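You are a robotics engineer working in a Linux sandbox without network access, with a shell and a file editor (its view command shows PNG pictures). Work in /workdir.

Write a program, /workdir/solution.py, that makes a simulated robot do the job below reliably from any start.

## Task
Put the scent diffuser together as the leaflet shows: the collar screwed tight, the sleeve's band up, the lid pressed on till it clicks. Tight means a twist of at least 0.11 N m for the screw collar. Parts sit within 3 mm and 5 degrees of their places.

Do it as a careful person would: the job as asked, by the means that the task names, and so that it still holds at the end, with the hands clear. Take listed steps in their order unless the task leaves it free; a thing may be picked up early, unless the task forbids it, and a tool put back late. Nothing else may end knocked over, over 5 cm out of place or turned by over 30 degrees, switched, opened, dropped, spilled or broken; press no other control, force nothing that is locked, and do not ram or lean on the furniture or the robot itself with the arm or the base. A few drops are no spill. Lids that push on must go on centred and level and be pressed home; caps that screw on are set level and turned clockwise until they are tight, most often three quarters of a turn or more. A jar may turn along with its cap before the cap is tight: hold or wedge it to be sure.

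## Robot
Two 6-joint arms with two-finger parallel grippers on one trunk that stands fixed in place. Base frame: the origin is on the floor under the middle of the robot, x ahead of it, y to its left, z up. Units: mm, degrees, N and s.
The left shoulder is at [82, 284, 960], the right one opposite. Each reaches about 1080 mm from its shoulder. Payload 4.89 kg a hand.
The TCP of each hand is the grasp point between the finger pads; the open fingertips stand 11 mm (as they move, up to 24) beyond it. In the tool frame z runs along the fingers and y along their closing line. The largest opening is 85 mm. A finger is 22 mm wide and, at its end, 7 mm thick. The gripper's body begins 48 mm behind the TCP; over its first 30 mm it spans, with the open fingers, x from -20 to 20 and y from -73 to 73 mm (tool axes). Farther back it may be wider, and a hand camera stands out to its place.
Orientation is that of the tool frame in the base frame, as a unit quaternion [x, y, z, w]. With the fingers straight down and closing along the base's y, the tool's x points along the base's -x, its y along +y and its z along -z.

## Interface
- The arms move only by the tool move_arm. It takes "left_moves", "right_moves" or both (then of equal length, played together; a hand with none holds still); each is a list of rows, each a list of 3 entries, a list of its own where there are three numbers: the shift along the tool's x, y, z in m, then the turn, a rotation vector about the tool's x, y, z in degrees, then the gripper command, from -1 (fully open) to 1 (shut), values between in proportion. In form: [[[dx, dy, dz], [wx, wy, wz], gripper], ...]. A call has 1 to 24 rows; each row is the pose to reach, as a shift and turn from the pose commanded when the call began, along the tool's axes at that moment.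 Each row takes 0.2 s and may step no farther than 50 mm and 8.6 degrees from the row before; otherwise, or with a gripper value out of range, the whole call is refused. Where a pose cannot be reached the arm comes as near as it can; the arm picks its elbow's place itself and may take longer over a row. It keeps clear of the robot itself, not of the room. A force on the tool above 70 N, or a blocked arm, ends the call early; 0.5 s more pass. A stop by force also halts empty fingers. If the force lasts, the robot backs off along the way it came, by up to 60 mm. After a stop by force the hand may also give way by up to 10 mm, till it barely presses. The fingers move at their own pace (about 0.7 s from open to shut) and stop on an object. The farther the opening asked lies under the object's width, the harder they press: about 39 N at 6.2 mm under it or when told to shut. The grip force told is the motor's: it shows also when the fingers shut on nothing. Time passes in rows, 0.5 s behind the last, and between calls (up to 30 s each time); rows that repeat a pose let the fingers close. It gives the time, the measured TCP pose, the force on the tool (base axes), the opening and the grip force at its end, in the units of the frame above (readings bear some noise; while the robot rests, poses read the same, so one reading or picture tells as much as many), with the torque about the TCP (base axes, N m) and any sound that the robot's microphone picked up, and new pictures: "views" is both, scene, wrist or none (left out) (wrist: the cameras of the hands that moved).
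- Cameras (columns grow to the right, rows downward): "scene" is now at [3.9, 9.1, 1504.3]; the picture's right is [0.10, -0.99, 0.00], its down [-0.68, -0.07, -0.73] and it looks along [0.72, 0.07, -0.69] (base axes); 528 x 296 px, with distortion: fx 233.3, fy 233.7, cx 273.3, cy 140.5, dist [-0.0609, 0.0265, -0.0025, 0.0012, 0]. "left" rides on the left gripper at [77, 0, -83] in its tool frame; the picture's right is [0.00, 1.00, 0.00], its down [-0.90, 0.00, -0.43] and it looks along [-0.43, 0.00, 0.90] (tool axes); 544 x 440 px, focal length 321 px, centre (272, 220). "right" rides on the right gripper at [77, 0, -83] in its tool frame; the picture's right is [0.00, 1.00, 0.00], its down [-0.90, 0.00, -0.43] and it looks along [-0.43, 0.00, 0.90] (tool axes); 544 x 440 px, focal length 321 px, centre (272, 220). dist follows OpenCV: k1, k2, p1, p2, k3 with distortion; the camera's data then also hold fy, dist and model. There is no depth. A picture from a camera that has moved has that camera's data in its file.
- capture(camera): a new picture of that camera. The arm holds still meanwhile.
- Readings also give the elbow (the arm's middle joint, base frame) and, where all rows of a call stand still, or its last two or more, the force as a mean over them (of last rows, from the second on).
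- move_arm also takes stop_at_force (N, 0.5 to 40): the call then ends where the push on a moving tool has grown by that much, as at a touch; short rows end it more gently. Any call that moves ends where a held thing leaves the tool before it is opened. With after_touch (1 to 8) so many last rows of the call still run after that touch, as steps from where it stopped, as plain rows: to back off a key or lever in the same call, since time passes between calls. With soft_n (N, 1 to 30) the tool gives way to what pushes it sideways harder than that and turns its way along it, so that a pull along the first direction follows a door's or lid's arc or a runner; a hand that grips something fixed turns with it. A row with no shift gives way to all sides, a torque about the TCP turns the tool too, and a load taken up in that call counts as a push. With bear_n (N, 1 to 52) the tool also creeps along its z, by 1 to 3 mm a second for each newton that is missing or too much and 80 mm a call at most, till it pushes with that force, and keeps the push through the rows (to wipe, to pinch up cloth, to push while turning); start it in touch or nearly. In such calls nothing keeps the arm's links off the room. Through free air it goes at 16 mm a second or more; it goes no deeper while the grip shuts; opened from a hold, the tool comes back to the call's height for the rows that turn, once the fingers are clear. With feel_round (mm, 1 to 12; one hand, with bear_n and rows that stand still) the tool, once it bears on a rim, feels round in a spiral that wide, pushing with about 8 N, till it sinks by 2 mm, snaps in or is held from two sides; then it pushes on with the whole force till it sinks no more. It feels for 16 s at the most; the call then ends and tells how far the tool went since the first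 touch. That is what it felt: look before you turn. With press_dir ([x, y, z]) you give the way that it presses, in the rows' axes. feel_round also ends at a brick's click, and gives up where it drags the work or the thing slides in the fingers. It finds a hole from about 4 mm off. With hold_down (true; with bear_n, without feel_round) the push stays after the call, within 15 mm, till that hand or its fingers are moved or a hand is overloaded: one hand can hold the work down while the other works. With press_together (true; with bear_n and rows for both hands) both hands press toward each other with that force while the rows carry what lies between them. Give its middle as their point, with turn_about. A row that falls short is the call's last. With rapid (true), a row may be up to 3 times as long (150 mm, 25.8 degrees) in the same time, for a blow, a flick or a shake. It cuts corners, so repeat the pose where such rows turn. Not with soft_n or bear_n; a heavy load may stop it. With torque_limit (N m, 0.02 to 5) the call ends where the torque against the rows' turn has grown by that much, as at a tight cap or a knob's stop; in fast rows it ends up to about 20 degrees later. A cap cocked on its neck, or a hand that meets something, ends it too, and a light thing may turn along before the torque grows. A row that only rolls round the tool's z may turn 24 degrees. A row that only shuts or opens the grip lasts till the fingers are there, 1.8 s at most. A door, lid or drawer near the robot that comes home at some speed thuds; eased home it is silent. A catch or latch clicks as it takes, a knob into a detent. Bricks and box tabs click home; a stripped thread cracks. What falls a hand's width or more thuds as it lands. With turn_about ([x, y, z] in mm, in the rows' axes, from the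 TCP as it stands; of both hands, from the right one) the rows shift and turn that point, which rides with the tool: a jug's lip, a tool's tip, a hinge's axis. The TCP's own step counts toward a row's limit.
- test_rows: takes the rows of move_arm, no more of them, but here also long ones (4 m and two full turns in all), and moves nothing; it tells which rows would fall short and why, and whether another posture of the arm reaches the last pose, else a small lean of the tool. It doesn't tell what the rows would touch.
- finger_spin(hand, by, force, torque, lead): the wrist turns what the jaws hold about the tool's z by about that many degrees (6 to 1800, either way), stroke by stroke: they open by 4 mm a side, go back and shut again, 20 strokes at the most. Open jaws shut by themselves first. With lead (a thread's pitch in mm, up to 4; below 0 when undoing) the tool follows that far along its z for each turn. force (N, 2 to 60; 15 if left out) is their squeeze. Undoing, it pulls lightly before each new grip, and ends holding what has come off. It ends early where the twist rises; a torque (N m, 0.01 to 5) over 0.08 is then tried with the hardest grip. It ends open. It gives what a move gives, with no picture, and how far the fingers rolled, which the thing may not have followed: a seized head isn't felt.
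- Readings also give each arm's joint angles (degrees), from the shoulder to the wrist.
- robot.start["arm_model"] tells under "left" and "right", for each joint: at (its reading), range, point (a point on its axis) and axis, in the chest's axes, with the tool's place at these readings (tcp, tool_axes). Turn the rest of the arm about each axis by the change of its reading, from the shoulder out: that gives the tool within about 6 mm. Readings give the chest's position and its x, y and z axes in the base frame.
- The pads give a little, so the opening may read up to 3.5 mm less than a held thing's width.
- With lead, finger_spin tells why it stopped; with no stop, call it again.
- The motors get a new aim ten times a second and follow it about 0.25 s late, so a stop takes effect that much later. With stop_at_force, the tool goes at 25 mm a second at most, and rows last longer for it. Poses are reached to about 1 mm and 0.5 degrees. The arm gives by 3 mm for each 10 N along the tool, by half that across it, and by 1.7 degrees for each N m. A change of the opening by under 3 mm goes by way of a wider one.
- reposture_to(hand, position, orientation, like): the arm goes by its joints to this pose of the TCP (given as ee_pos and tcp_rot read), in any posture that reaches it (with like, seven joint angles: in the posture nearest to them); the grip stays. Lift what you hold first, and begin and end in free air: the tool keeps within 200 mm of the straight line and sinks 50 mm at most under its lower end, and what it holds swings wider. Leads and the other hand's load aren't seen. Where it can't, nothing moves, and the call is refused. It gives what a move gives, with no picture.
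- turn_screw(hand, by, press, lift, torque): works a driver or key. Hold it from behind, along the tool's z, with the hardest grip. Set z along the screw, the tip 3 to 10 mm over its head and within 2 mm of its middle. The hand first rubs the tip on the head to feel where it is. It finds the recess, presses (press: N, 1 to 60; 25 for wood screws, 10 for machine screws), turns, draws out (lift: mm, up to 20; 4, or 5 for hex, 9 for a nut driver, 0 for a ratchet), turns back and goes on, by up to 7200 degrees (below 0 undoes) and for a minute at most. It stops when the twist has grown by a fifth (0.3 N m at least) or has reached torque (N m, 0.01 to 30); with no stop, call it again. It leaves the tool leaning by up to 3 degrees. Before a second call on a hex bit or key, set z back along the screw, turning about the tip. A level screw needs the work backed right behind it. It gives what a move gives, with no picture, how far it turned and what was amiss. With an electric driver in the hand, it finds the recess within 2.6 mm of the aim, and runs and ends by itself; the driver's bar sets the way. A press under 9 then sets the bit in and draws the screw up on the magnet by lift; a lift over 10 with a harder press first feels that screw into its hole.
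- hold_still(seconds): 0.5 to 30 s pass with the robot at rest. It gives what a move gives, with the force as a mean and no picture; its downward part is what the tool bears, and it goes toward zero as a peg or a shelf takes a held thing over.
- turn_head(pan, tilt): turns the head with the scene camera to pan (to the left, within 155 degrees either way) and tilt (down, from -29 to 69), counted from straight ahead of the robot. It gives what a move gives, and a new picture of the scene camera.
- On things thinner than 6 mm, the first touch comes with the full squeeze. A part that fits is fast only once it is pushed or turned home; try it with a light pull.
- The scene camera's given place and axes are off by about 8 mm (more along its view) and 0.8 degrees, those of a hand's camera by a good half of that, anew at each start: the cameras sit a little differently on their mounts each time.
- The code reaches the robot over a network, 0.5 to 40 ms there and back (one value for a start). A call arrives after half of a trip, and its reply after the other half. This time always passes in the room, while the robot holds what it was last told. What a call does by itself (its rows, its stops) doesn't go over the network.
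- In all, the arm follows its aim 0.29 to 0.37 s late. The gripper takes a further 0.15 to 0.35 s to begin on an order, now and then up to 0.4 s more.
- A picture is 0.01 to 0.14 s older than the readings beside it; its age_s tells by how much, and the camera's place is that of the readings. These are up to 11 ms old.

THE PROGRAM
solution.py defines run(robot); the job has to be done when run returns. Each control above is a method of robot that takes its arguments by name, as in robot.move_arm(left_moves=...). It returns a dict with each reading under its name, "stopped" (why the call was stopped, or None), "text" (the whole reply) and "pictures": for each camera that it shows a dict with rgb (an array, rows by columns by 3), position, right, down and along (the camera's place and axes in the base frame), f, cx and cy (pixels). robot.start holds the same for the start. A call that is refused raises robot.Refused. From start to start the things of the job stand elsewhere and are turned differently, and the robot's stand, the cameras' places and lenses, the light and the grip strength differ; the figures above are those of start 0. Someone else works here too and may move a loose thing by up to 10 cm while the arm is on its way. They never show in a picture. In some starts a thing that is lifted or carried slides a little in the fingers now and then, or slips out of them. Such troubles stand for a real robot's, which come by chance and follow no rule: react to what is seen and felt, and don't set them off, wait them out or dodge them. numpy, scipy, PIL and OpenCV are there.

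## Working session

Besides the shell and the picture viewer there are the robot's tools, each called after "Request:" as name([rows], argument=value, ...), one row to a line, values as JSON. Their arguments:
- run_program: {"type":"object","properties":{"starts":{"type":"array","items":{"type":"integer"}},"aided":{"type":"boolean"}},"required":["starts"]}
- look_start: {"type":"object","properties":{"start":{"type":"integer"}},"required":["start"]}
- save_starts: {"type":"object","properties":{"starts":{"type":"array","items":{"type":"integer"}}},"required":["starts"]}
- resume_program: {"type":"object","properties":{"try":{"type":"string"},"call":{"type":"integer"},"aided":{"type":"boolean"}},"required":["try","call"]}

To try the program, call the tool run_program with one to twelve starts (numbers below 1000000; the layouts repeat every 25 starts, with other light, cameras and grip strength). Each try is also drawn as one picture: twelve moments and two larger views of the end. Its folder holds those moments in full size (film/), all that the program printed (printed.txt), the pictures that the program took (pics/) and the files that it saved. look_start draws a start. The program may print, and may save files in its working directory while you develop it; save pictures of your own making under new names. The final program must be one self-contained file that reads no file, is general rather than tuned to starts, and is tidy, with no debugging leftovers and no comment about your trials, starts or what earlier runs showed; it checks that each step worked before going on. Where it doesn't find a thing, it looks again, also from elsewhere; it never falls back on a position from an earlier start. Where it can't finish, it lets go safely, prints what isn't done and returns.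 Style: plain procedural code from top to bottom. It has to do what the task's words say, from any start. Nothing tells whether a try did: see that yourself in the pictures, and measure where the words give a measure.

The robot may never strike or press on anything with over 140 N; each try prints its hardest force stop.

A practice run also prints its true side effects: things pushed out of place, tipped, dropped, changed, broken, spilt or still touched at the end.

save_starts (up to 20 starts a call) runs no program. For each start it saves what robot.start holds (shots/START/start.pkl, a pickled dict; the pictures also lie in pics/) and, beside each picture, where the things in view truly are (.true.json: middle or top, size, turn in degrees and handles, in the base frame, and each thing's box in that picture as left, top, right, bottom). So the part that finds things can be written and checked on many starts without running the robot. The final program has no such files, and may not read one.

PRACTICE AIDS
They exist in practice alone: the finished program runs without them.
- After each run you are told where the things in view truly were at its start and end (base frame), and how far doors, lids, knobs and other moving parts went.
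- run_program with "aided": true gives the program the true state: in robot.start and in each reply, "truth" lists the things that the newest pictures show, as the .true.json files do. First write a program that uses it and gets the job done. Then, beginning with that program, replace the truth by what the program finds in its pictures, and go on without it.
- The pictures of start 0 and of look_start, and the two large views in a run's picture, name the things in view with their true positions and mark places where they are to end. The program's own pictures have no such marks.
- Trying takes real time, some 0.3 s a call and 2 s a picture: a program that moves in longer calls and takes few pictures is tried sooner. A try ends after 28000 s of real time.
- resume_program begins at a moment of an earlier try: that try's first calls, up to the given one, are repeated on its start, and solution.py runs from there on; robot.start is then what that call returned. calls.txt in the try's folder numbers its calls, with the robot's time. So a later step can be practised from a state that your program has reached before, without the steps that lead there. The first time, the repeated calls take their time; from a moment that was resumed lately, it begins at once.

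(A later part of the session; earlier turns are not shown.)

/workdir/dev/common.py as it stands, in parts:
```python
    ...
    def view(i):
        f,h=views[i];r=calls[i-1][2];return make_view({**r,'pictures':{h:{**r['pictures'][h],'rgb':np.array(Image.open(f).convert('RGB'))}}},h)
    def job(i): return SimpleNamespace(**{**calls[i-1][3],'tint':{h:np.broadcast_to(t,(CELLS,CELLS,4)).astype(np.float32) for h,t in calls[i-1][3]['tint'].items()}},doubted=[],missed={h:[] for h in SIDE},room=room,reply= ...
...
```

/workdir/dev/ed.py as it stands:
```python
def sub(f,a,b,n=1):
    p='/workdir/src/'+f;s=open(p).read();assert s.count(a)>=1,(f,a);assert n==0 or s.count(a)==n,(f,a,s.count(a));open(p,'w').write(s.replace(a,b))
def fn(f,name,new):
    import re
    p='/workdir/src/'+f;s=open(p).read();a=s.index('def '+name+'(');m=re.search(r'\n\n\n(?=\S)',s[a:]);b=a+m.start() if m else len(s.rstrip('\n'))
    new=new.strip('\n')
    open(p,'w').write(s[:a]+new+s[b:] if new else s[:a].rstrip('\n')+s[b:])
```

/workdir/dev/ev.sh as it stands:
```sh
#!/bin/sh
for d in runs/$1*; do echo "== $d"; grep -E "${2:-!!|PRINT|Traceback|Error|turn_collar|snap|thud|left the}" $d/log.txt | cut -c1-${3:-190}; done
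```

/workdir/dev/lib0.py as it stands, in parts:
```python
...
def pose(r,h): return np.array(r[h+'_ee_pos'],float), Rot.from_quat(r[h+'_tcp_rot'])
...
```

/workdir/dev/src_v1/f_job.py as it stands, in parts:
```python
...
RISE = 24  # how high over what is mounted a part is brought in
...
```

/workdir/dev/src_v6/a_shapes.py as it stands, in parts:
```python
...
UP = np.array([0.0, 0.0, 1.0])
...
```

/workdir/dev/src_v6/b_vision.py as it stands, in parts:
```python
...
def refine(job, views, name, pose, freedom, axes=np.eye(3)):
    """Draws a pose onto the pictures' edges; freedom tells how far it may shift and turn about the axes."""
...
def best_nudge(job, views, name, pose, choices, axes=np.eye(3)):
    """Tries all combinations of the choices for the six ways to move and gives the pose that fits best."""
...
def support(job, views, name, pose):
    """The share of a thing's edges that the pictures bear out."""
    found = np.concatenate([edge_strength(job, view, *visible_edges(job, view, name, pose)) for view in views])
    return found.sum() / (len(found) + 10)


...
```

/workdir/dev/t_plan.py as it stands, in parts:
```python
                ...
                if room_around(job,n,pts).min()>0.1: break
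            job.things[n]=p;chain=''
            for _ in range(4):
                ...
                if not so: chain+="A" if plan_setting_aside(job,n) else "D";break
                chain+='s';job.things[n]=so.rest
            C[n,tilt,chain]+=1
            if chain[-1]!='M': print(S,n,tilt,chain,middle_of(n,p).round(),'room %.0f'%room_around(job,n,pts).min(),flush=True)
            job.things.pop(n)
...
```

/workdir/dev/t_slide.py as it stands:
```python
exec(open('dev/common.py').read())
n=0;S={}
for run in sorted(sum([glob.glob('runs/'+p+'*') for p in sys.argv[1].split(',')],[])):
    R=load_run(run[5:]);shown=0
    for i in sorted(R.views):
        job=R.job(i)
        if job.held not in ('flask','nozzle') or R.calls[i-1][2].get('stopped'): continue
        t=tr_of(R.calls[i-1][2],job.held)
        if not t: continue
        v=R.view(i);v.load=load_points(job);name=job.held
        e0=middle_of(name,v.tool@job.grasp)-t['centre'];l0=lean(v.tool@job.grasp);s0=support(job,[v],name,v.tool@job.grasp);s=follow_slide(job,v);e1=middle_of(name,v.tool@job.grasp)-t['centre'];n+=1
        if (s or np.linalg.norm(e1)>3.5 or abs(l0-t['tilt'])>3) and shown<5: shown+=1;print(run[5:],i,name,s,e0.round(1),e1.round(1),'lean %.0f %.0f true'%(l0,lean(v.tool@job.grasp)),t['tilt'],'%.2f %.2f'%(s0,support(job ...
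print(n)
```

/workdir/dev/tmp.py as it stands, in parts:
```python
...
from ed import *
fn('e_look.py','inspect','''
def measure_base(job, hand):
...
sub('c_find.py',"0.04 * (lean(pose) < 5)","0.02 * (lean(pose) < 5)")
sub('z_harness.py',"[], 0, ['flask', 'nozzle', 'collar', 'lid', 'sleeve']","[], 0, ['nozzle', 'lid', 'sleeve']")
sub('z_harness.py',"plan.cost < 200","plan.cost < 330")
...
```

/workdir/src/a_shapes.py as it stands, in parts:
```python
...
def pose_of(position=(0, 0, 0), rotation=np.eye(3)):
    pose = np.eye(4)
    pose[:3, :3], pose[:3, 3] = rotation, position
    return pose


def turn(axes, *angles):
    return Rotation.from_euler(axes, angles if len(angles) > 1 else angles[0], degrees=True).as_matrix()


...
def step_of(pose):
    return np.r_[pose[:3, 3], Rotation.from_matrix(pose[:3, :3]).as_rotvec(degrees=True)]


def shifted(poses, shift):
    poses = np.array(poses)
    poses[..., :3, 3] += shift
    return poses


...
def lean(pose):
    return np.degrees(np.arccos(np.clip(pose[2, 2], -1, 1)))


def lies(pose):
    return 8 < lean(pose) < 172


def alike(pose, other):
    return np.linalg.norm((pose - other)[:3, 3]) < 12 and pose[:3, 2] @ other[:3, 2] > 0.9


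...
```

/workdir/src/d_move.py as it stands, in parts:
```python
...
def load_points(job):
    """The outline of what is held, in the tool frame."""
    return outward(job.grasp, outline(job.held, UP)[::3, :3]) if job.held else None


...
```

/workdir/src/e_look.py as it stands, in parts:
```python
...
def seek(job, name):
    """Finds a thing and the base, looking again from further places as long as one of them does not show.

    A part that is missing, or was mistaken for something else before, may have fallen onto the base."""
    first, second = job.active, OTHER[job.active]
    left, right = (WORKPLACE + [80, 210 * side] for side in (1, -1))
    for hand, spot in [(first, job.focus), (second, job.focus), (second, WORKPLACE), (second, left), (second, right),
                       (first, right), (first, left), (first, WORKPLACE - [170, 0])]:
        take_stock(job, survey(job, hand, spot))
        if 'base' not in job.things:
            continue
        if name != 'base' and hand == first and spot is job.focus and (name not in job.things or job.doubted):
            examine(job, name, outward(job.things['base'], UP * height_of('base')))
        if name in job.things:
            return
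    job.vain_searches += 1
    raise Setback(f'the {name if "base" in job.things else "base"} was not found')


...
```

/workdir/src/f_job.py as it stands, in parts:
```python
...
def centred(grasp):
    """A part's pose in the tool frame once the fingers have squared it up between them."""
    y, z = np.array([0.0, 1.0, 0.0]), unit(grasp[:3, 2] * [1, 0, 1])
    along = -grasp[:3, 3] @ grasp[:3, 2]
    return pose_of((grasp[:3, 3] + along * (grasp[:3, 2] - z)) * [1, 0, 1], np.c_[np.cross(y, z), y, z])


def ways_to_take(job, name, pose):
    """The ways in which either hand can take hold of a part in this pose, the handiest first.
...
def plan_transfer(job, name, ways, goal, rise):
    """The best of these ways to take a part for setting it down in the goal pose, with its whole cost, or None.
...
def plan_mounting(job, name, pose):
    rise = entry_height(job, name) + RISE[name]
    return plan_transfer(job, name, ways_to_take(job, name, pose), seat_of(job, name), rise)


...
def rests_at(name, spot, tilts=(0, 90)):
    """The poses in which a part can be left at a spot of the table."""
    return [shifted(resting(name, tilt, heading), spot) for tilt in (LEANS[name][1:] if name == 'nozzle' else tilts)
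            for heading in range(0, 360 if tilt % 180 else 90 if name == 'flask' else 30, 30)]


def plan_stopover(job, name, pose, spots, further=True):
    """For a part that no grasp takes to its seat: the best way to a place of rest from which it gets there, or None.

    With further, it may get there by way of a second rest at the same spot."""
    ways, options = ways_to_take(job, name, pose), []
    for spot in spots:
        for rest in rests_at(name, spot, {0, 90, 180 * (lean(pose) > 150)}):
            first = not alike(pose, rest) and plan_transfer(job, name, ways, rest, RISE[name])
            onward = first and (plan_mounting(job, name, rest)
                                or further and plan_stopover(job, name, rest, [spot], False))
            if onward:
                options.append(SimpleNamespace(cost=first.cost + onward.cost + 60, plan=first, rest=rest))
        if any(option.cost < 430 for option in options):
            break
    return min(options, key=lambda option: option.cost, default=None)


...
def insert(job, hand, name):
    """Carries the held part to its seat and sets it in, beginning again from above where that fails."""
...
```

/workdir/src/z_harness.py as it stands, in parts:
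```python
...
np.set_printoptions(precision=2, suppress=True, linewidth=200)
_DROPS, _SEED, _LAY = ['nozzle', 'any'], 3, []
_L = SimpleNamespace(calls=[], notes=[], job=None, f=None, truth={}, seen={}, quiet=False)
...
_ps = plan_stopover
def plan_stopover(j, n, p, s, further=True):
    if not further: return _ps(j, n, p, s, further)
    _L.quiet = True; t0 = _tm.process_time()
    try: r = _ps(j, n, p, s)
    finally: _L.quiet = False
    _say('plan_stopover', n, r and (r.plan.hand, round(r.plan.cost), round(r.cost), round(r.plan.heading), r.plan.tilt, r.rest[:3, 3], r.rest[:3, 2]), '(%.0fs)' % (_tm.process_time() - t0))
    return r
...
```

View /workdir/dev/o.png

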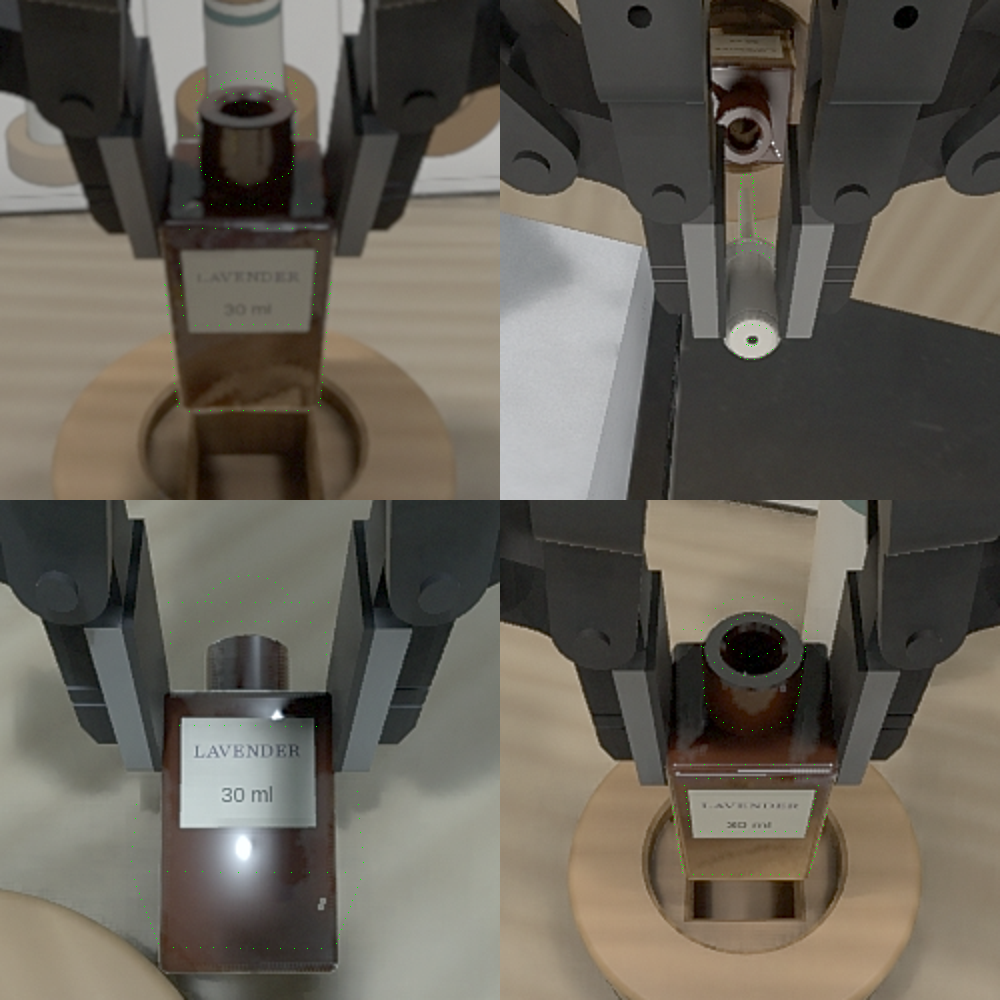

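```bash
cd /workdir && python3 - <<'E'
import sys;sys.path.insert(0,'/workdir/dev')
from ed import *
fn('f_job.py','follow_slide','''
def follow_slide(job, view):
    """Measures how the part now sits in the fingers. Tells whether it has slid or swung between them."""
    name, axes, old = job.held, view.tool[:3, :3], view.tool @ job.grasp
    wide, near, across = np.arange(-18, 18.1, 1), np.arange(-2, 2.1, 0.5), [-0.8, 0, 0.8]

    def nudged(pose, shifts, sideways):
        return best_nudge(job, [view], name, pose, [shifts, sideways, shifts, [0], [0], [0]], axes)

    def swung(pose):
        return pose[:3, 2] @ old[:3, 2] < 0.9999

    def merit(pose):
        return support(job, [view], name, pose) - 0.04 * swung(pose)

    kept = nudged(old, near[2:-2], near)
    tried = [nudged(shifted(old, -UP * drop), wide, across) for drop in range(4, RISE[name] - 5, 17)]
    if name == 'flask' and merit(kept) < 0.7:
        swings = [pose_of(UP * 10, turn('y', angle)) @ shifted(job.grasp, -UP * 10) for angle in range(-50, 51, 4)]
        tried += [nudged(view.tool @ grasp, wide, [0]) for grasp in swings]
    new = max((nudged(pose, near, across) for pose in tried), key=merit)
    fitted = refine(job, [view], name, new, [3, 0.5, 3, 0, 2 * swung(new), 0], axes)
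    grasp = centred(np.linalg.inv(view.tool) @ fitted)
    slid = merit(new) > merit(kept) + 0.07 and np.linalg.norm(step_of(np.linalg.inv(grasp) @ job.grasp)) > 1.2
    if slid:
        job.grasp = grasp
        view.load = load_points(job)
    return slid
''')
E
python3 dev/t_slide.py 035,034,029,028; cat /tmp/ly.txt
```

```text
028_start78 98 flask True [ 0.2 -0.3  1.7] [ 1.5  2.  11.4] lean 90 128 true 90 0.25 0.77
028_start78 118 flask True [-0.1 -0.4 -0.1] [ 0.8  1.3 -5.2] lean 0 0 true 1 0.64 0.77
029_start89 76 flask True [-0.3 -0.1  3.5] [-0.5 -0.1  0.3] lean 0 0 true 0 0.63 0.84
029_start89 94 flask True [-0.4  0.3  4.4] [-0.5  0.3  0.3] lean 0 0 true 0 0.61 0.84
034_start102 119 flask True [23.3 18.7 21.3] [18.1 14.1  8.7] lean 0 25 true 50 0.22 0.65
034_start102 122 flask True [29.3 -1.6 21.5] [ 9.3 -1.6 -1.3] lean 0 0 true 50 0.24 0.56
034_start96 96 flask True [0.  0.2 6. ] [ 0.5  0.1 -0.3] lean 0 0 true 0 0.50 0.84
034_start97 70 flask True [ 0.9  5.8 26.9] [-0.7  2.4  1.7] lean 0 0 true 3 0.40 0.62
034_start97 73 flask True [ 3.4  3.7 25.8] [-0.2  1.7 -0.9] lean 0 0 true 2 0.41 0.64
034_start99 97 flask True [-0.1 -0.1  4.5] [ 0.4 -0.3 -0.3] lean 0 0 true 0 0.62 0.79
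035_start102 148 flask True [ 0.  -0.8 20.4] [0.1 0.2 0.8] lean 91 72 true 71 0.15 0.80
035_start102 177 flask True [ 0.3  1.2 19.2] [ 0.2  1.8 -2.2] lean 90 90 true 89 0.29 0.80
035_start102 312 flask True [-0.4  0.6  1.2] [ 0.7 -1.4 -2. ] lean 0 7 true 3 0.56 0.82
035_start106 57 flask True [  9.8 -21.5  23.2] [ 10.2 -22.8   3.7] lean 0 26 true 46 0.24 0.54
035_start106 60 flask True [ 22.4 -10.5  22.1] [10.5 -3.5 -1.7] lean 0 0 true 48 0.25 0.42
035_start107 65 flask True [18.1  0.3 24.9] [11.3 -6.3 19.3] lean 0 35 true 27 0.18 0.49
035_start107 69 flask True [ 5.   4.  23.5] [2.1 2.5 0.5] lean 0 10 true 3 0.37 0.66
035_start108 87 flask False [-0.  -0.5  3.9] [-0.  -0.5  3.9] lean 0 0 true 0 0.68 0.68
035_start108 90 flask False [-0.   0.1  4. ] [-0.   0.1  4. ] lean 0 0 true 0 0.65 0.65
035_start108 99 flask False [-0.1 -0.   4.2] [-0.1 -0.   4.2] lean 1 1 true 1 0.68 0.68
035_start108 103 flask False [-0.1 -0.3  4. ] [-0.1 -0.3  4. ] lean 0 0 true 0 0.64 0.64
035_start108 220 nozzle False [ 0.8  1.9 -0.2] [ 0.8  1.9 -0.2] lean 0 0 true 4 0.49 0.49
035_start110 99 flask True [-1.2  1.1  2.8] [ 1.1 -1.1 -0.9] lean 0 6 true 5 0.55 0.81
035_start110 102 flask False [ 1.7 -1.8 -2.7] [ 1.7 -1.8 -2.7] lean 0 0 true 5 0.74 0.74
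035_start110 105 flask False [ 1.9 -2.  -2.8] [ 1.9 -2.  -2.8] lean 0 0 true 5 0.70 0.70
204
0 nozzle 96 D [943. 137. 749.] room 11
1 nozzle 96 D [896.  63. 749.] room 4
4 lid 90 D [894.  77. 768.] room 17
```

```bash
cd /workdir && pkill -f t_plan.py; sed -i "s/            if chain\[-1\]!='M': print(S,n,tilt,chain,/            if chain[-1]!='M' or time.time()-t1>8: print(S,n,tilt,chain,'%.0fs'%(time.time()-t1),costs,/; s/job.things\[n\]=p;chain=''/job.things[n]=p;chain='';t1=time.time();costs=[]/; s/chain+='s';/chain+='s';costs.append(round(so.cost));/" dev/t_plan.py && timeout 200 python3 dev/t_plan.py lying 1
```

```text
0 flask 90 ssM 11s [377, 277] [760. 100. 756.] room 51
0 nozzle 96 D 0s [] [943. 137. 749.] room 11
0 lid 155 sM 29s [519] [705. -30. 756.] room 14
1 nozzle 96 D 0s [] [896.  63. 749.] room 4
1 lid 155 ssM 23s [438, 292] [ 763. -107.  756.] room 33
2 flask 90 sM 9s [355] [690. -90. 756.] room 11
2 collar 180 sM 11s [398] [625.  49. 747.] room 22
2 sleeve 180 sM 10s [413] [ 783. -129.  787.] room 19
3 flask 90 sM 29s [553] [ 795. -112.  755.] room 28
```

```bash
cd /workdir && python3 - <<'E'
import sys;sys.path.insert(0,'/workdir/dev')
from ed import *
fn('f_job.py','plan_stopover','''
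def plan_stopover(job, name, pose, spots, stops=2):
    """For a part that no grasp takes to its seat: the best way to a place of rest from which it gets there, or None.

    Where one stop is not enough or very awkward, it counts on a second one at the same spot."""
    ways, options = ways_to_take(job, name, pose), []
    for further, spot in product(range(stops), spots):
        for rest in rests_at(name, spot, {0, 90, 180 * (lean(pose) > 150)}):
            first = not alike(pose, rest) and plan_transfer(job, name, ways, rest, RISE[name])
            if first:
                onward = plan_stopover(job, name, rest, [spot], 1) if further else plan_mounting(job, name, rest)
                options += [SimpleNamespace(cost=first.cost + onward.cost + 60, plan=first, rest=rest)] if onward else []
        if any(option.cost < 430 + 100 * further for option in options):
            break
    return min(options, key=lambda option: option.cost, default=None)
''')
sub('z_harness.py',"""def plan_stopover(j, n, p, s, further=True):
    if not further: return _ps(j, n, p, s, further)""","""def plan_stopover(j, n, p, s, stops=2):
    if stops < 2: return _ps(j, n, p, s, stops)""")
E
(timeout 1500 python3 dev/t_plan.py lying 1 > /tmp/ly.txt 2>&1 &); sleep 100; cat /tmp/ly.txt; awk 'length>120' src/[a-y]*.py
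```

```text
0 nozzle 96 D 0s [] [943. 137. 749.] room 11
0 lid 155 sM 20s [519] [705. -30. 756.] room 14
1 nozzle 96 D 0s [] [896.  63. 749.] room 4
2 nozzle 96 sM 20s [708] [968. -93. 749.] room 14
                options += [SimpleNamespace(cost=first.cost + onward.cost + 60, plan=first, rest=rest)] if onward else []
```

```bash
cd /workdir && python3 - <<'E'
import sys;sys.path.insert(0,'/workdir/dev')
from ed import *
sub('f_job.py',"""            if first:
                onward = plan_stopover(job, name, rest, [spot], 1) if further else plan_mounting(job, name, rest)
                options += [SimpleNamespace(cost=first.cost + onward.cost + 60, plan=first, rest=rest)] if onward else []
""","""            onward = first and (plan_stopover(job, name, rest, [spot], 1) if further
                                else plan_mounting(job, name, rest))
            if onward:
                options.append(SimpleNamespace(cost=first.cost + onward.cost + 60, plan=first, rest=rest))
""")
sub('z_harness.py',"['nozzle', 'any'], 3, []","[], 3, []")
E
sh dev/build.sh; sed -n '152,156p' runs/035_start111/calls.txt | cut -c1-150
```

```text
1806 solution.py
152 336.1 s move_arm
153 339.8 s move_arm
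154 341.2 s move_arm
155 343.5 s move_arm
156 346.2 s move_arm
```

Request:
resume_program(try="035_start111", call=155, aided=true)

```text
start 111: the program ran to its end; ended at 903 s after 249 calls; force stops 0; side effects: none; picture: runs/036_start111/film.png
truly, at the start (base frame, mm): diffuser base middle [760.0, -48.0, 759.0], turned 115.0 degrees; square flask middle [837.0, 84.0, 773.0], turned -153.0 degrees; diffuser sleeve middle [796.0, -182.0, 787.0], turned 145.0 degrees; screw collar middle [631.0, 54.0, 747.0], turned 73.0 degrees; diffuser lid middle [738.0, 136.0, 754.0], turned -4.0 degrees; face cloth middle [584.0, -459.0, 853.0], its own corners [[586.0, -281.0, 853.0], [411.0, -450.0, 854.0], [580.0, -628.0, 853.0], [755.0, -460.0, 854.0]], 100% lying open; small spray bottle trigger middle [790.0, -577.0, 1030.0], turned to -0.0 degrees (shut 0.0, open 20.0); small spray bottle middle [768.0, -598.0, 962.0], turned -135.0 degrees; folded teal t-shirt middle [939.0, 195.0, 771.0], turned -134.0 degrees; folded teal t-shirt middle [940.0, 199.0, 750.0], turned -136.0 degrees
truly, at the end (base frame, mm): diffuser base middle [760.0, -48.0, 759.0], turned 115.0 degrees; square flask middle [760.0, -48.0, 783.0], turned -155.0 degrees; mist nozzle middle [761.0, -48.0, 808.0], turned 141.0 degrees; diffuser sleeve middle [760.0, -48.0, 817.0], turned 156.0 degrees; screw collar middle [760.0, -48.0, 814.0], turned 5.0 degrees; diffuser lid middle [760.0, -48.0, 873.0], turned -52.0 degrees; face cloth middle [584.0, -459.0, 853.0], its own corners [[586.0, -281.0, 853.0], [411.0, -450.0, 854.0], [580.0, -628.0, 853.0], [755.0, -460.0, 854.0]], 100% lying open; small spray bottle trigger middle [790.0, -577.0, 1030.0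], turned to -0.0 degrees (shut 0.0, open 20.0); small spray bottle middle [768.0, -598.0, 962.0], turned -135.0 degrees
truly, parts that move: small spray bottle trigger turns from 0 (shut) to 20 (open) degrees: -0 at the start, -0 to -0 on the way, -0 at the end
249 The diffuser is put together.
```

Request:
resume_program(try="035_start104", call=89, aided=true)

```text
start 104: the program ran to its end; ended at 964 s after 324 calls; force stops 0; side effects: none; picture: runs/037_start104/film.png
truly, at the start (base frame, mm): diffuser base middle [737.0, -71.0, 759.0], turned -81.0 degrees; square flask middle [712.0, 66.0, 773.0], turned 110.0 degrees; mist nozzle middle [974.0, 64.0, 782.0], turned -153.0 degrees; diffuser sleeve middle [866.0, -71.0, 787.0], turned -173.0 degrees; screw collar middle [788.0, 75.0, 747.0], turned -129.0 degrees; diffuser lid middle [864.0, 83.0, 754.0], turned -158.0 degrees; folded teal t-shirt middle [776.0, 252.0, 771.0], turned -89.0 degrees; folded teal t-shirt middle [774.0, 255.0, 750.0], turned -91.0 degrees
truly, at the end (base frame, mm): diffuser base middle [737.0, -71.0, 759.0], turned -81.0 degrees; diffuser sleeve middle [738.0, -71.0, 817.0], turned -166.0 degrees; diffuser lid middle [738.0, -71.0, 873.0], turned -164.0 degrees
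264 Setback: the lid is not where it was
324 The diffuser is put together.
```

```bash
cd /workdir; cat /tmp/ly.txt; sh dev/ev.sh 036 'search|examine|plan_|pick_up|PRINT|!!' 150 | head -24; sh dev/ev.sh 037 'examine|plan_|PRINT|!!|measure lid|search lid' 150 | head -40
```

```text
0 nozzle 96 D 0s [] [943. 137. 749.] room 11
0 lid 155 sM 20s [519] [705. -30. 756.] room 14
1 nozzle 96 D 0s [] [896.  63. 749.] room 4
2 nozzle 96 sM 20s [708] [968. -93. 749.] room 14
3 flask 90 sM 31s [553] [ 795. -112.  755.] room 28
3 collar 180 ssM 51s [695, 442] [747. 215. 747.] room 9
3 lid 155 ssM 16s [638, 304] [ 931. -104.  756.] room 28
4 collar 180 ssM 39s [441, 362] [786.  73. 747.] room 37
4 lid 90 D 0s [] [894.  77. 768.] room 17
5 lid 90 D 0s [] [829. -32. 768.] room 13
6 nozzle 96 D 0s [] [937.  72. 749.] room 8
6 lid 155 ssM 19s [424, 308] [675.  91. 756.] room 28
8 nozzle 96 sM 27s [488] [903.  49. 750.] room 22
9 collar 180 sM 24s [641] [ 829. -335.  747.] room 4
10 lid 90 D 0s [] [775. -40. 767.] room 3
11 flask 90 sM 14s [480] [896.  58. 756.] room 11
11 nozzle 96 D 0s [] [970. -20. 749.] room 33
13 collar 180 ssM 119s [706, 640] [754. 111. 747.] room 28
13 lid 180 sM 99s [607] [530. -62. 755.] room 20
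14 nozzle 96 D 0s [] [889. 124. 750.] room 4
14 sleeve 90 D 0s [] [926. -65. 769.] room 5
14 lid 155 sM 14s [488] [ 665. -161.  757.] room 32
15 flask 90 D 0s [] [969.  19. 756.] room 16
15 collar 180 sM 10s [359] [729.  84. 747.] room 26
18 collar 180 ssM 16s [528, 426] [890. -98. 745.] room 39
19 flask 90 ssM 31s [593, 257] [ 866. -178.  756.] room 13
19 collar 180 sM 73s [548] [622.  81. 748.] room 14
20 flask 90 ssM 22s [664, 469] [810.  94. 752.] room 24
20 collar 180 D 14s [] [827. 101. 744.] room 45
20 sleeve 180 ssM 20s [502, 402] [ 841. -253.  784.] room 16
20 lid 155 sM 16s [437] [686. -50. 752.] room 37
21 collar 180 ssM 9s [446, 365] [ 907. -140.  747.] room 68
22 collar 180 ssM 38s [594, 482] [819.   5. 747.] room 4
24 lid 155 sM 17s [494] [557.   0. 756.] room 11
('collar', 90, 'M') 18
('collar', 90, 'sM') 7
('collar', 180, 'D') 1
('collar', 180, 'sM') 18
('collar', 180, 'ssM') 6
('flask', 90, 'D') 1
('flask', 90, 'M') 5
('flask', 90, 'sM') 17
('flask', 90, 'ssM') 2
('lid', 90, 'D') 3
('lid', 90, 'M') 18
('lid', 90, 'sM') 4
('lid', 155, 'sM') 21
('lid', 155, 'ssM') 4
('lid', 180, 'sM') 25
('nozzle', 96, 'D') 5
('nozzle', 96, 'M') 7
('nozzle', 96, 'sM') 13
('sleeve', 90, 'D') 1
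('sleeve', 90, 'M') 17
('sleeve', 90, 'sM') 7
('sleeve', 180, 'sM') 24
('sleeve', 180, 'ssM') 1
98.53511762619019
== runs/036_start111
 25   395 search base [-0.8 -0.1 -0.4] lean 0.0/0 yaw -4.7 0.67 (26s)
 25   395 search sleeve [-0.5 -1.2 -0.3] lean 0.0/0 0.85 (4s)
 25   395 search lid [-0.3  0.  -1.1] lean 0.0/0 0.73 (3s)
 25   395 search block [ 0.8 -0.9 -1.8] lean 0.0/0 yaw 0.5 0.68 (3s)
 25   395 search flask [-0.2 -0.8 -0.5] lean 0.0/0 yaw 0.7 0.70 (3s)
 25   395 search collar None False (2s)
 25   395 search nozzle None False (14s)
 60   497 search collar None False 
 60   497 search nozzle [ 0.1  0.3 -0.4] lean 0.0/0 0.80 
 77   531 search collar None False 
 87   557 search collar [ 0.5 -0.2  0.6] lean 1.5/0 0.85 (6s)
 87   557 examine collar True (6s)
 87   557 plan_mounting collar ('right', 55, 0, 0) 
104   595 pick_up collar [ 0.4 -0.5 -0.4] lean 0.7/2 gap 27.6 
124   629 plan_strokes ('right', 0, np.int64(110), np.int64(180)) 
189   782 plan_mounting sleeve ('right', 28, 2, 0) 
198   802 pick_up sleeve [-0.4 -0.2 -0.5] lean 0.2/0 gap 55.8 
216   839 plan_mounting lid ('right', 8, 75, 0) 
229   864 pick_up lid [ 0.2 -0.4 -0.5] lean 0.0/1 gap 55.0 
249   903 PRINT The diffuser is put together.
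== runs/037_start104
 22   257 search lid [ 0.2  0.  -0.6] lean 0.0/0 0.72 (3s)
 55   360 examine nozzle True 
 55   360 plan_mounting nozzle None 
 55   360 plan_stopover nozzle None (0s)
 55   360 plan_setting_aside ('sleeve', array([684.,  60., 739.])) 
 84   422 examine nozzle True 
 84   422 plan_mounting nozzle ('left', 149, 294, 25) 
129   522 plan_mounting collar ('right', 39, 60, 0) 
142   554 !! TRUTH lid moved [33. 54.  0.] to [897.0, 137.0, 754.0] tilt 0 -> 0 down 
157   585 plan_strokes ('right', 0, np.int64(110), np.int64(180)) 
226   740 plan_mounting sleeve ('right', 29, 30, 0) 
254   797 plan_mounting lid ('left', 6, 345, 0) 
264   821 measure lid None 0.03 
264   821 PRINT Setback: the lid is not where it was
276   843 search lid [-0.1  0.4 -0.1] lean 0.0/0 0.72 
287   869 search lid [0.6 1.1 0.5] lean 0.0/0 0.63 (17s)
287   869 examine lid True (18s)
287   869 plan_mounting lid ('left', 23, 330, 0) 
298   911 measure lid [-0.2  0.3  0.6] lean 0.0/0 0.75 
300   916 measure lid [-0.4  0.3  1. ] lean 0.0/0 0.75 
324   964 PRINT The diffuser is put together.
```

```bash
cd /workdir && python3 - <<'E'
import sys;sys.path.insert(0,'/workdir/dev')
from ed import *
sub('e_look.py',"""        if name != 'base' and hand == first and spot is job.focus and (name not in job.things or job.doubted):
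""","""        unsure = name not in job.things or job.doubted and lies(job.things[name])
        if unsure and hand == first and spot is job.focus:
""")
E
sh dev/build.sh; cp -r src dev/src_v7
```

```text
1807 solution.py
```

Request:
run_program(starts=[112,113,114,115,116,117,118,119,120,121,122,123], aided=true)

```text
start 112: the program ran to its end; ended at 557 s after 257 calls; force stops 0; side effects: none; picture: runs/038_start112/film.png
truly, at the start (base frame, mm): diffuser base middle [765.0, -97.0, 759.0], turned -132.0 degrees; square flask middle [651.0, -36.0, 773.0], turned -76.0 degrees; mist nozzle middle [860.0, -17.0, 782.0], turned 129.0 degrees; diffuser sleeve middle [867.0, -186.0, 787.0], turned -29.0 degrees; screw collar middle [593.0, -121.0, 747.0], turned 70.0 degrees; diffuser lid middle [534.0, -33.0, 754.0], turned -81.0 degrees; face cloth middle [549.0, -495.0, 853.0], its own corners [[551.0, -316.0, 853.0], [376.0, -485.0, 854.0], [545.0, -664.0, 853.0], [720.0, -495.0, 854.0]], 100% lying open; small spray bottle middle [733.0, -634.0, 962.0], turned -135.0 degrees
truly, at the end (base frame, mm): diffuser base middle [765.0, -97.0, 759.0], turned -132.0 degrees; square flask middle [765.0, -98.0, 783.0], turned -43.0 degrees; mist nozzle middle [765.0, -97.0, 808.0], turned 115.0 degrees; diffuser sleeve middle [765.0, -97.0, 817.0], turned 4.0 degrees; screw collar middle [765.0, -98.0, 814.0], turned 134.0 degrees; diffuser lid middle [765.0, -97.0, 873.0], turned -52.0 degrees; face cloth middle [549.0, -495.0, 853.0], its own corners [[551.0, -316.0, 853.0], [376.0, -485.0, 854.0], [545.0, -664.0, 853.0], [720.0, -495.0, 854.0]], 100% lying open; small spray bottle middle [733.0, -634.0, 962.0], turned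 -135.0 degrees
257 The diffuser is put together.

start 113: the program ran to its end; ended at 609 s after 269 calls; force stops 0; side effects: none; picture: runs/038_start113/film.png
truly, at the start (base frame, mm): diffuser base middle [678.0, -47.0, 759.0], turned -44.0 degrees; square flask middle [701.0, 115.0, 773.0], turned 17.0 degrees; mist nozzle middle [828.0, -43.0, 782.0], turned 146.0 degrees; diffuser sleeve middle [727.0, -166.0, 787.0], turned -136.0 degrees; screw collar middle [744.0, 64.0, 747.0], turned 86.0 degrees; diffuser lid middle [563.0, -96.0, 754.0], turned -167.0 degrees; face cloth middle [549.0, -495.0, 853.0], its own corners [[551.0, -316.0, 853.0], [376.0, -485.0, 854.0], [545.0, -664.0, 853.0], [720.0, -495.0, 854.0]], 100% lying open; small spray bottle trigger middle [754.0, -612.0, 1030.0], turned to -0.0 degrees (shut 0.0, open 20.0); small spray bottle middle [733.0, -634.0, 962.0], turned -135.0 degrees; folded teal t-shirt middle [904.0, 160.0, 771.0], turned -134.0 degrees
truly, at the end (base frame, mm): diffuser base middle [679.0, -47.0, 759.0], turned -44.0 degrees; square flask middle [678.0, -47.0, 783.0], turned 46.0 degrees; mist nozzle middle [679.0, -47.0, 808.0], turned 147.0 degrees; diffuser sleeve middle [678.0, -47.0, 817.0], turned -122.0 degrees; screw collar middle [678.0, -47.0, 814.0], turned 67.0 degrees; diffuser lid middle [678.0, -47.0, 873.0], turned -168.0 degrees; face cloth middle [549.0, -495.0, 853.0], its own corners [[551.0, -316.0, 853.0], [376.0, -485.0, 854.0], [545.0, -664.0, 853.0], [720.0, -495.0, 854.0]], 100% lying open; small spray bottle trigger middle [754.0, -612.0, 1030.0], turned to -0.0 degrees (shut 0.0, open 20.0); small spray bottle middle [733.0, -634.0, 962.0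], turned -135.0 degrees
truly, parts that move: small spray bottle trigger turns from 0 (shut) to 20 (open) degrees: -0 at the start, -0 to -0 on the way, -0 at the end
110 Setback: the collar is not where it was
269 The diffuser is put together.

start 114: the program ran to its end; ended at 624 s after 316 calls; force stops 0; side effects: none; picture: runs/038_start114/film.png
truly, at the start (base frame, mm): diffuser base middle [839.0, -50.0, 759.0], turned -85.0 degrees; square flask middle [746.0, 39.0, 773.0], turned 166.0 degrees; mist nozzle middle [853.0, 64.0, 782.0], turned -177.0 degrees; diffuser sleeve middle [954.0, -77.0, 787.0], turned -111.0 degrees; screw collar middle [661.0, 26.0, 747.0], turned 10.0 degrees; diffuser lid middle [667.0, -164.0, 754.0], turned -127.0 degrees; folded teal t-shirt middle [776.0, 252.0, 771.0], turned -89.0 degrees; folded teal t-shirt middle [774.0, 255.0, 750.0], turned -91.0 degrees; drying block middle [853.0, 64.0, 765.0], turned -87.0 degrees; face cloth middle [988.0, -462.0, 853.0], its own corners [[863.0, -335.0, 853.0], [859.0, -577.0, 854.0], [1104.0, -584.0, 853.0], [1109.0, -342.0, 854.0]], 100% lying open
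truly, at the end (base frame, mm): diffuser base middle [839.0, -50.0, 759.0], turned -85.0 degrees; square flask middle [839.0, -50.0, 783.0], turned -176.0 degrees; mist nozzle middle [839.0, -50.0, 808.0], turned 174.0 degrees; diffuser sleeve middle [838.0, -50.0, 817.0], turned -107.0 degrees; screw collar middle [839.0, -50.0, 814.0], turned 7.0 degrees; diffuser lid middle [838.0, -50.0, 873.0], turned -165.0 degrees
124 Setback: the fingers did not close on the collar as they should
316 The diffuser is put together.

start 115: the program ran to its end; ended at 674 s after 308 calls; force stops 0; side effects: none; picture: runs/038_start115/film.png
truly, at the start (base frame, mm): diffuser base middle [732.0, -49.0, 759.0], turned -166.0 degrees; square flask middle [982.0, -11.0, 773.0], turned 14.0 degrees; diffuser sleeve middle [907.0, -156.0, 787.0], turned 100.0 degrees; screw collar middle [720.0, 113.0, 747.0], turned -2.0 degrees; diffuser lid middle [796.0, 91.0, 754.0], turned 121.0 degrees; face cloth middle [584.0, -459.0, 853.0], its own corners [[586.0, -281.0, 853.0], [411.0, -450.0, 854.0], [580.0, -628.0, 853.0], [755.0, -460.0, 854.0]], 100% lying open; drying block middle [861.0, 31.0, 765.0], turned -137.0 degrees
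truly, at the end (base frame, mm): diffuser base middle [732.0, -49.0, 759.0], turned -166.0 degrees; diffuser sleeve middle [733.0, -49.0, 817.0], turned 112.0 degrees; diffuser lid middle [733.0, -49.0, 873.0], turned 99.0 degrees; face cloth middle [584.0, -459.0, 853.0], its own corners [[586.0, -281.0, 853.0], [411.0, -450.0, 854.0], [580.0, -628.0, 853.0], [755.0, -460.0, 854.0]], 100% lying open; small spray bottle trigger middle [790.0, -577.0, 1030.0], turned to -0.0 degrees (shut 0.0, open 20.0); small spray bottle middle [768.0, -598.0, 962.0], turned -135.0 degrees
truly, parts that move: small spray bottle trigger turns from 0 (shut) to 20 (open) degrees: -0 at the start, -0 to -0 on the way, -0 at the end
264 Setback: the lid is no longer between the fingers
308 The diffuser is put together.

start 116: the program ran to its end; ended at 871 s after 378 calls; force stops 0; side effects: none; picture: runs/038_start116/film.png
truly, at the start (base frame, mm): diffuser base middle [814.0, -165.0, 759.0], turned -114.0 degrees; square flask middle [752.0, -66.0, 773.0], turned -48.0 degrees; mist nozzle middle [842.0, -30.0, 782.0], turned 148.0 degrees; diffuser sleeve middle [657.0, -177.0, 787.0], turned -54.0 degrees; screw collar middle [568.0, -87.0, 747.0], turned -149.0 degrees; diffuser lid middle [654.0, 60.0, 754.0], turned 165.0 degrees; face cloth middle [549.0, -495.0, 853.0], its own corners [[551.0, -316.0, 853.0], [376.0, -485.0, 854.0], [545.0, -664.0, 853.0], [720.0, -495.0, 854.0]], 100% lying open; folded teal t-shirt middle [904.0, 160.0, 771.0], turned -134.0 degrees; drying block middle [842.0, -30.0, 765.0], turned -122.0 degrees; folded teal t-shirt middle [905.0, 163.0, 750.0], turned -136.0 degrees; small spray bottle trigger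 middle [754.0, -612.0, 1030.0], turned to -0.0 degrees (shut 0.0, open 20.0); small spray bottle middle [733.0, -634.0, 962.0], turned -135.0 degrees
truly, at the end (base frame, mm): diffuser base middle [814.0, -164.0, 759.0], turned -113.0 degrees; square flask middle [814.0, -164.0, 783.0], turned -24.0 degrees; mist nozzle middle [814.0, -164.0, 808.0], turned 126.0 degrees; diffuser sleeve middle [814.0, -165.0, 817.0], turned -68.0 degrees; diffuser lid middle [814.0, -165.0, 873.0], turned 85.0 degrees; face cloth middle [549.0, -495.0, 853.0], its own corners [[551.0, -316.0, 853.0], [376.0, -485.0, 854.0], [545.0, -664.0, 853.0], [720.0, -495.0, 854.0]], 100% lying open; small spray bottle trigger middle [754.0, -612.0, 1030.0], turned to -0.0 degrees (shut 0.0, open 20.0); small spray bottle middle [733.0, -634.0, 962.0], turned -135.0 degrees
truly, parts that move: small spray bottle trigger turns from 0 (shut) to 20 (open) degrees: -0 at the start, -0 to -0 on the way, -0 at the end
62 Setback: the flask is no longer between the fingers
378 The diffuser is put together.

start 117: the program ran to its end; ended at 647 s after 295 calls; force stops 0; side effects: none; picture: runs/038_start117/film.png
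truly, at the start (base frame, mm): diffuser base middle [755.0, -65.0, 759.0], turned -122.0 degrees; square flask middle [840.0, -131.0, 773.0], turned 127.0 degrees; mist nozzle middle [875.0, 0.0, 782.0], turned 124.0 degrees; diffuser sleeve middle [971.0, -47.0, 787.0], turned -111.0 degrees; screw collar middle [834.0, 72.0, 747.0], turned 137.0 degrees; diffuser lid middle [761.0, 90.0, 754.0], turned 52.0 degrees; face cloth middle [584.0, -459.0, 853.0], its own corners [[586.0, -281.0, 853.0], [411.0, -450.0, 854.0], [580.0, -628.0, 853.0], [755.0, -460.0, 854.0]], 100% lying open; folded teal t-shirt middle [939.0, 195.0, 771.0], turned -134.0 degrees; small spray bottle trigger middle [790.0, -577.0, 1030.0], turned to -0.0 degrees (shut 0.0, open 20.0); folded teal t-shirt middle [940.0, 199.0, 750.0], turned -136.0 degrees; small spray bottle middle [768.0, -598.0, 962.0], turned -135.0 degrees; drying block middle [875.0, 0.0, 765.0], turned -146.0 degrees
truly, at the end (base frame, mm): diffuser base middle [756.0, -65.0, 759.0], turned -122.0 degrees; square flask middle [756.0, -65.0, 783.0], turned 147.0 degrees; mist nozzle middle [756.0, -65.0, 808.0], turned 121.0 degrees; diffuser sleeve middle [755.0, -64.0, 817.0], turned -99.0 degrees; screw collar middle [756.0, -65.0, 814.0], turned 150.0 degrees; diffuser lid middle [755.0, -64.0, 873.0], turned 46.0 degrees; face cloth middle [584.0, -459.0, 853.0], its own corners [[586.0, -281.0, 853.0], [411.0, -450.0, 854.0], [580.0, -628.0, 853.0], [755.0, -460.0, 854.0]], 100% lying open; small spray bottle trigger middle [790.0, -577.0, 1030.0], turned to -0.0 degrees (shut 0.0, open 20.0); small spray bottle middle [768.0, -598.0, 962.0], turned -135.0 degrees
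truly, parts that move: small spray bottle trigger turns from 0 (shut) to 20 (open) degrees: -0 at the start, -0 to -0 on the way, -0 at the end
245 Setback: the lid is no longer between the fingers
295 The diffuser is put together.

start 118: the program ran to its end; ended at 585 s after 255 calls; force stops 0; side effects: none; picture: runs/038_start118/film.png
truly, at the start (base frame, mm): diffuser base middle [851.0, -1.0, 759.0], turned -119.0 degrees; square flask middle [839.0, 136.0, 773.0], turned -31.0 degrees; mist nozzle middle [1012.0, 40.0, 782.0], turned 116.0 degrees; diffuser sleeve middle [717.0, -23.0, 787.0], turned -45.0 degrees; screw collar middle [907.0, -152.0, 747.0], turned 1.0 degrees; diffuser lid middle [804.0, 219.0, 754.0], turned 16.0 degrees; face cloth middle [655.0, -389.0, 853.0], its own corners [[657.0, -210.0, 853.0], [482.0, -379.0, 854.0], [651.0, -557.0, 853.0], [826.0, -389.0, 854.0]], 100% lying open; small spray bottle trigger middle [860.0, -506.0, 1030.0], turned to -0.0 degrees (shut 0.0, open 20.0); small spray bottle middle [839.0, -528.0, 962.0], turned -135.0 degrees
truly, at the end (base frame, mm): diffuser base middle [851.0, -1.0, 759.0], turned -119.0 degrees; diffuser sleeve middle [850.0, -1.0, 817.0], turned -45.0 degrees; diffuser lid middle [850.0, -1.0, 873.0], turned 0.0 degrees; face cloth middle [655.0, -389.0, 853.0], its own corners [[657.0, -210.0, 853.0], [482.0, -379.0, 854.0], [651.0, -557.0, 853.0], [826.0, -389.0, 854.0]], 100% lying open; small spray bottle trigger middle [860.0, -506.0, 1030.0], turned to -0.0 degrees (shut 0.0, open 20.0)
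truly, parts that move: small spray bottle trigger turns from 0 (shut) to 20 (open) degrees: -0 at the start, -0 to -0 on the way, -0 at the end
255 The diffuser is put together.

start 119: the program ran to its end; ended at 622 s after 268 calls; force stops 0; side effects: none; picture: runs/038_start119/film.png
truly, at the start (base frame, mm): diffuser base middle [720.0, -58.0, 759.0], turned -11.0 degrees; square flask middle [862.0, -158.0, 773.0], turned -65.0 degrees; mist nozzle middle [887.0, -60.0, 782.0], turned 153.0 degrees; diffuser sleeve middle [749.0, 134.0, 787.0], turned -12.0 degrees; screw collar middle [650.0, 51.0, 747.0], turned 149.0 degrees; diffuser lid middle [775.0, -223.0, 754.0], turned 91.0 degrees; face cloth middle [584.0, -459.0, 853.0], its own corners [[586.0, -281.0, 853.0], [411.0, -450.0, 854.0], [580.0, -628.0, 853.0], [755.0, -460.0, 854.0]], 100% lying open
truly, at the end (base frame, mm): diffuser base middle [721.0, -58.0, 759.0], turned -11.0 degrees; mist nozzle middle [721.0, -58.0, 808.0], turned 158.0 degrees; diffuser sleeve middle [720.0, -58.0, 817.0], turned -7.0 degrees; screw collar middle [721.0, -58.0, 814.0], turned 69.0 degrees; diffuser lid middle [720.0, -58.0, 873.0], turned 105.0 degrees; face cloth middle [584.0, -459.0, 853.0], its own corners [[586.0, -281.0, 853.0], [411.0, -450.0, 854.0], [580.0, -628.0, 853.0], [755.0, -460.0, 854.0]], 100% lying open; small spray bottle middle [768.0, -598.0, 962.0], turned -135.0 degrees
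192 Setback: the fingers did not close on the sleeve as they should
268 The diffuser is put together.

start 120: the program ran to its end; ended at 580 s after 263 calls; force stops 0; side effects: none; picture: runs/038_start120/film.png
truly, at the start (base frame, mm): diffuser base middle [911.0, -132.0, 759.0], turned -22.0 degrees; square flask middle [807.0, 46.0, 773.0], turned -103.0 degrees; mist nozzle middle [843.0, -24.0, 782.0], turned 99.0 degrees; diffuser sleeve middle [845.0, -249.0, 787.0], turned -13.0 degrees; screw collar middle [880.0, 111.0, 747.0], turned 54.0 degrees; diffuser lid middle [711.0, -41.0, 754.0], turned 81.0 degrees; face cloth middle [690.0, -495.0, 853.0], its own corners [[692.0, -316.0, 853.0], [517.0, -485.0, 854.0], [686.0, -664.0, 853.0], [861.0, -495.0, 854.0]], 100% lying open; drying block middle [843.0, -24.0, 765.0], turned -171.0 degrees; small spray bottle middle [874.0, -634.0, 962.0], turned -135.0 degrees
truly, at the end (base frame, mm): diffuser base middle [911.0, -132.0, 759.0], turned -22.0 degrees; mist nozzle middle [911.0, -132.0, 808.0], turned 89.0 degrees; diffuser sleeve middle [911.0, -132.0, 817.0], turned -125.0 degrees; diffuser lid middle [911.0, -132.0, 873.0], turned -8.0 degrees; face cloth middle [690.0, -495.0, 853.0], its own corners [[692.0, -316.0, 853.0], [517.0, -485.0, 854.0], [686.0, -664.0, 853.0], [861.0, -495.0, 854.0]], 100% lying open
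263 The diffuser is put together.

start 121: the program ran to its end; ended at 576 s after 245 calls; force stops 0; side effects: none; picture: runs/038_start121/film.png
truly, at the start (base frame, mm): diffuser base middle [804.0, -32.0, 759.0], turned -98.0 degrees; square flask middle [683.0, -74.0, 773.0], turned 149.0 degrees; mist nozzle middle [907.0, 94.0, 782.0], turned -166.0 degrees; diffuser sleeve middle [791.0, -163.0, 787.0], turned 158.0 degrees; screw collar middle [918.0, -100.0, 747.0], turned 84.0 degrees; diffuser lid middle [680.0, -143.0, 754.0], turned -179.0 degrees; folded teal t-shirt middle [776.0, 252.0, 771.0], turned -89.0 degrees; folded teal t-shirt middle [774.0, 255.0, 750.0], turned -91.0 degrees
truly, at the end (base frame, mm): diffuser base middle [804.0, -32.0, 759.0], turned -98.0 degrees; diffuser sleeve middle [804.0, -32.0, 817.0], turned 120.0 degrees; diffuser lid middle [804.0, -32.0, 873.0], turned -151.0 degrees
245 The diffuser is put together.

start 122: the program ran to its end; ended at 669 s after 317 calls; force stops 0; side effects: none; picture: runs/038_start122/film.png
truly, at the start (base frame, mm): diffuser base middle [783.0, -54.0, 759.0], turned -116.0 degrees; square flask middle [848.0, -143.0, 773.0], turned -144.0 degrees; diffuser sleeve middle [722.0, 64.0, 787.0], turned 134.0 degrees; screw collar middle [818.0, 55.0, 747.0], turned 173.0 degrees; diffuser lid middle [766.0, -267.0, 754.0], turned -53.0 degrees; face cloth middle [619.0, -495.0, 853.0], its own corners [[622.0, -316.0, 853.0], [447.0, -485.0, 854.0], [616.0, -664.0, 853.0], [790.0, -495.0, 854.0]], 100% lying open; small spray bottle trigger middle [825.0, -612.0, 1030.0], turned to -0.0 degrees (shut 0.0,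 open 20.0); small spray bottle middle [803.0, -634.0, 962.0], turned -135.0 degrees
truly, at the end (base frame, mm): diffuser base middle [783.0, -54.0, 759.0], turned -116.0 degrees; mist nozzle middle [783.0, -54.0, 808.0], turned 103.0 degrees; diffuser sleeve middle [783.0, -54.0, 817.0], turned 125.0 degrees; screw collar middle [783.0, -54.0, 814.0], turned -151.0 degrees; diffuser lid middle [783.0, -54.0, 873.0], turned -74.0 degrees; face cloth middle [619.0, -495.0, 853.0], its own corners [[622.0, -316.0, 853.0], [447.0, -485.0, 854.0], [616.0, -664.0, 853.0], [790.0, -495.0, 854.0]], 100% lying open; small spray bottle trigger middle [825.0, -612.0, 1030.0], turned to -0.0 degrees (shut 0.0, open 20.0)
truly, parts that move: small spray bottle trigger turns from 0 (shut) to 20 (open) degrees: -0 at the start, -0 to -0 on the way, -0 at the end
123 Setback: the fingers did not close on the collar as they should
317 The diffuser is put together.

start 123: the program ran to its end; ended at 551 s after 244 calls; force stops 0; side effects: none; picture: runs/038_start123/film.png
truly, at the start (base frame, mm): diffuser base middle [633.0, -218.0, 759.0], turned 129.0 degrees; square flask middle [815.0, -174.0, 773.0], turned 137.0 degrees; mist nozzle middle [878.0, -116.0, 782.0], turned 137.0 degrees; diffuser sleeve middle [784.0, -258.0, 787.0], turned -177.0 degrees; screw collar middle [739.0, -52.0, 747.0], turned 159.0 degrees; diffuser lid middle [581.0, -119.0, 754.0], turned -35.0 degrees; face cloth middle [549.0, -565.0, 853.0], its own corners [[551.0, -387.0, 853.0], [376.0, -556.0, 854.0], [545.0, -734.0, 853.0], [720.0, -566.0, 854.0]], 100% lying open; small spray bottle trigger middle [754.0, -683.0, 1030.0], turned to -0.0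 degrees (shut 0.0, open 20.0); small spray bottle middle [733.0, -704.0, 962.0], turned -135.0 degrees; folded teal t-shirt middle [904.0, 89.0, 771.0], turned -134.0 degrees; folded teal t-shirt middle [905.0, 93.0, 750.0], turned -136.0 degrees
truly, at the end (base frame, mm): diffuser base middle [634.0, -218.0, 759.0], turned 129.0 degrees; diffuser sleeve middle [633.0, -218.0, 817.0], turned -168.0 degrees; diffuser lid middle [633.0, -218.0, 873.0], turned 13.0 degrees; face cloth middle [549.0, -565.0, 853.0], its own corners [[551.0, -387.0, 853.0], [376.0, -556.0, 854.0], [545.0, -734.0, 853.0], [720.0, -566.0, 854.0]], 100% lying open; small spray bottle middle [733.0, -704.0, 962.0], turned -135.0 degrees
truly, parts that move: small spray bottle trigger turns from 0 (shut) to 20 (open) degrees: -0 at the start, -0 to -0 on the way, -0 at the end
244 The diffuser is put together.
```

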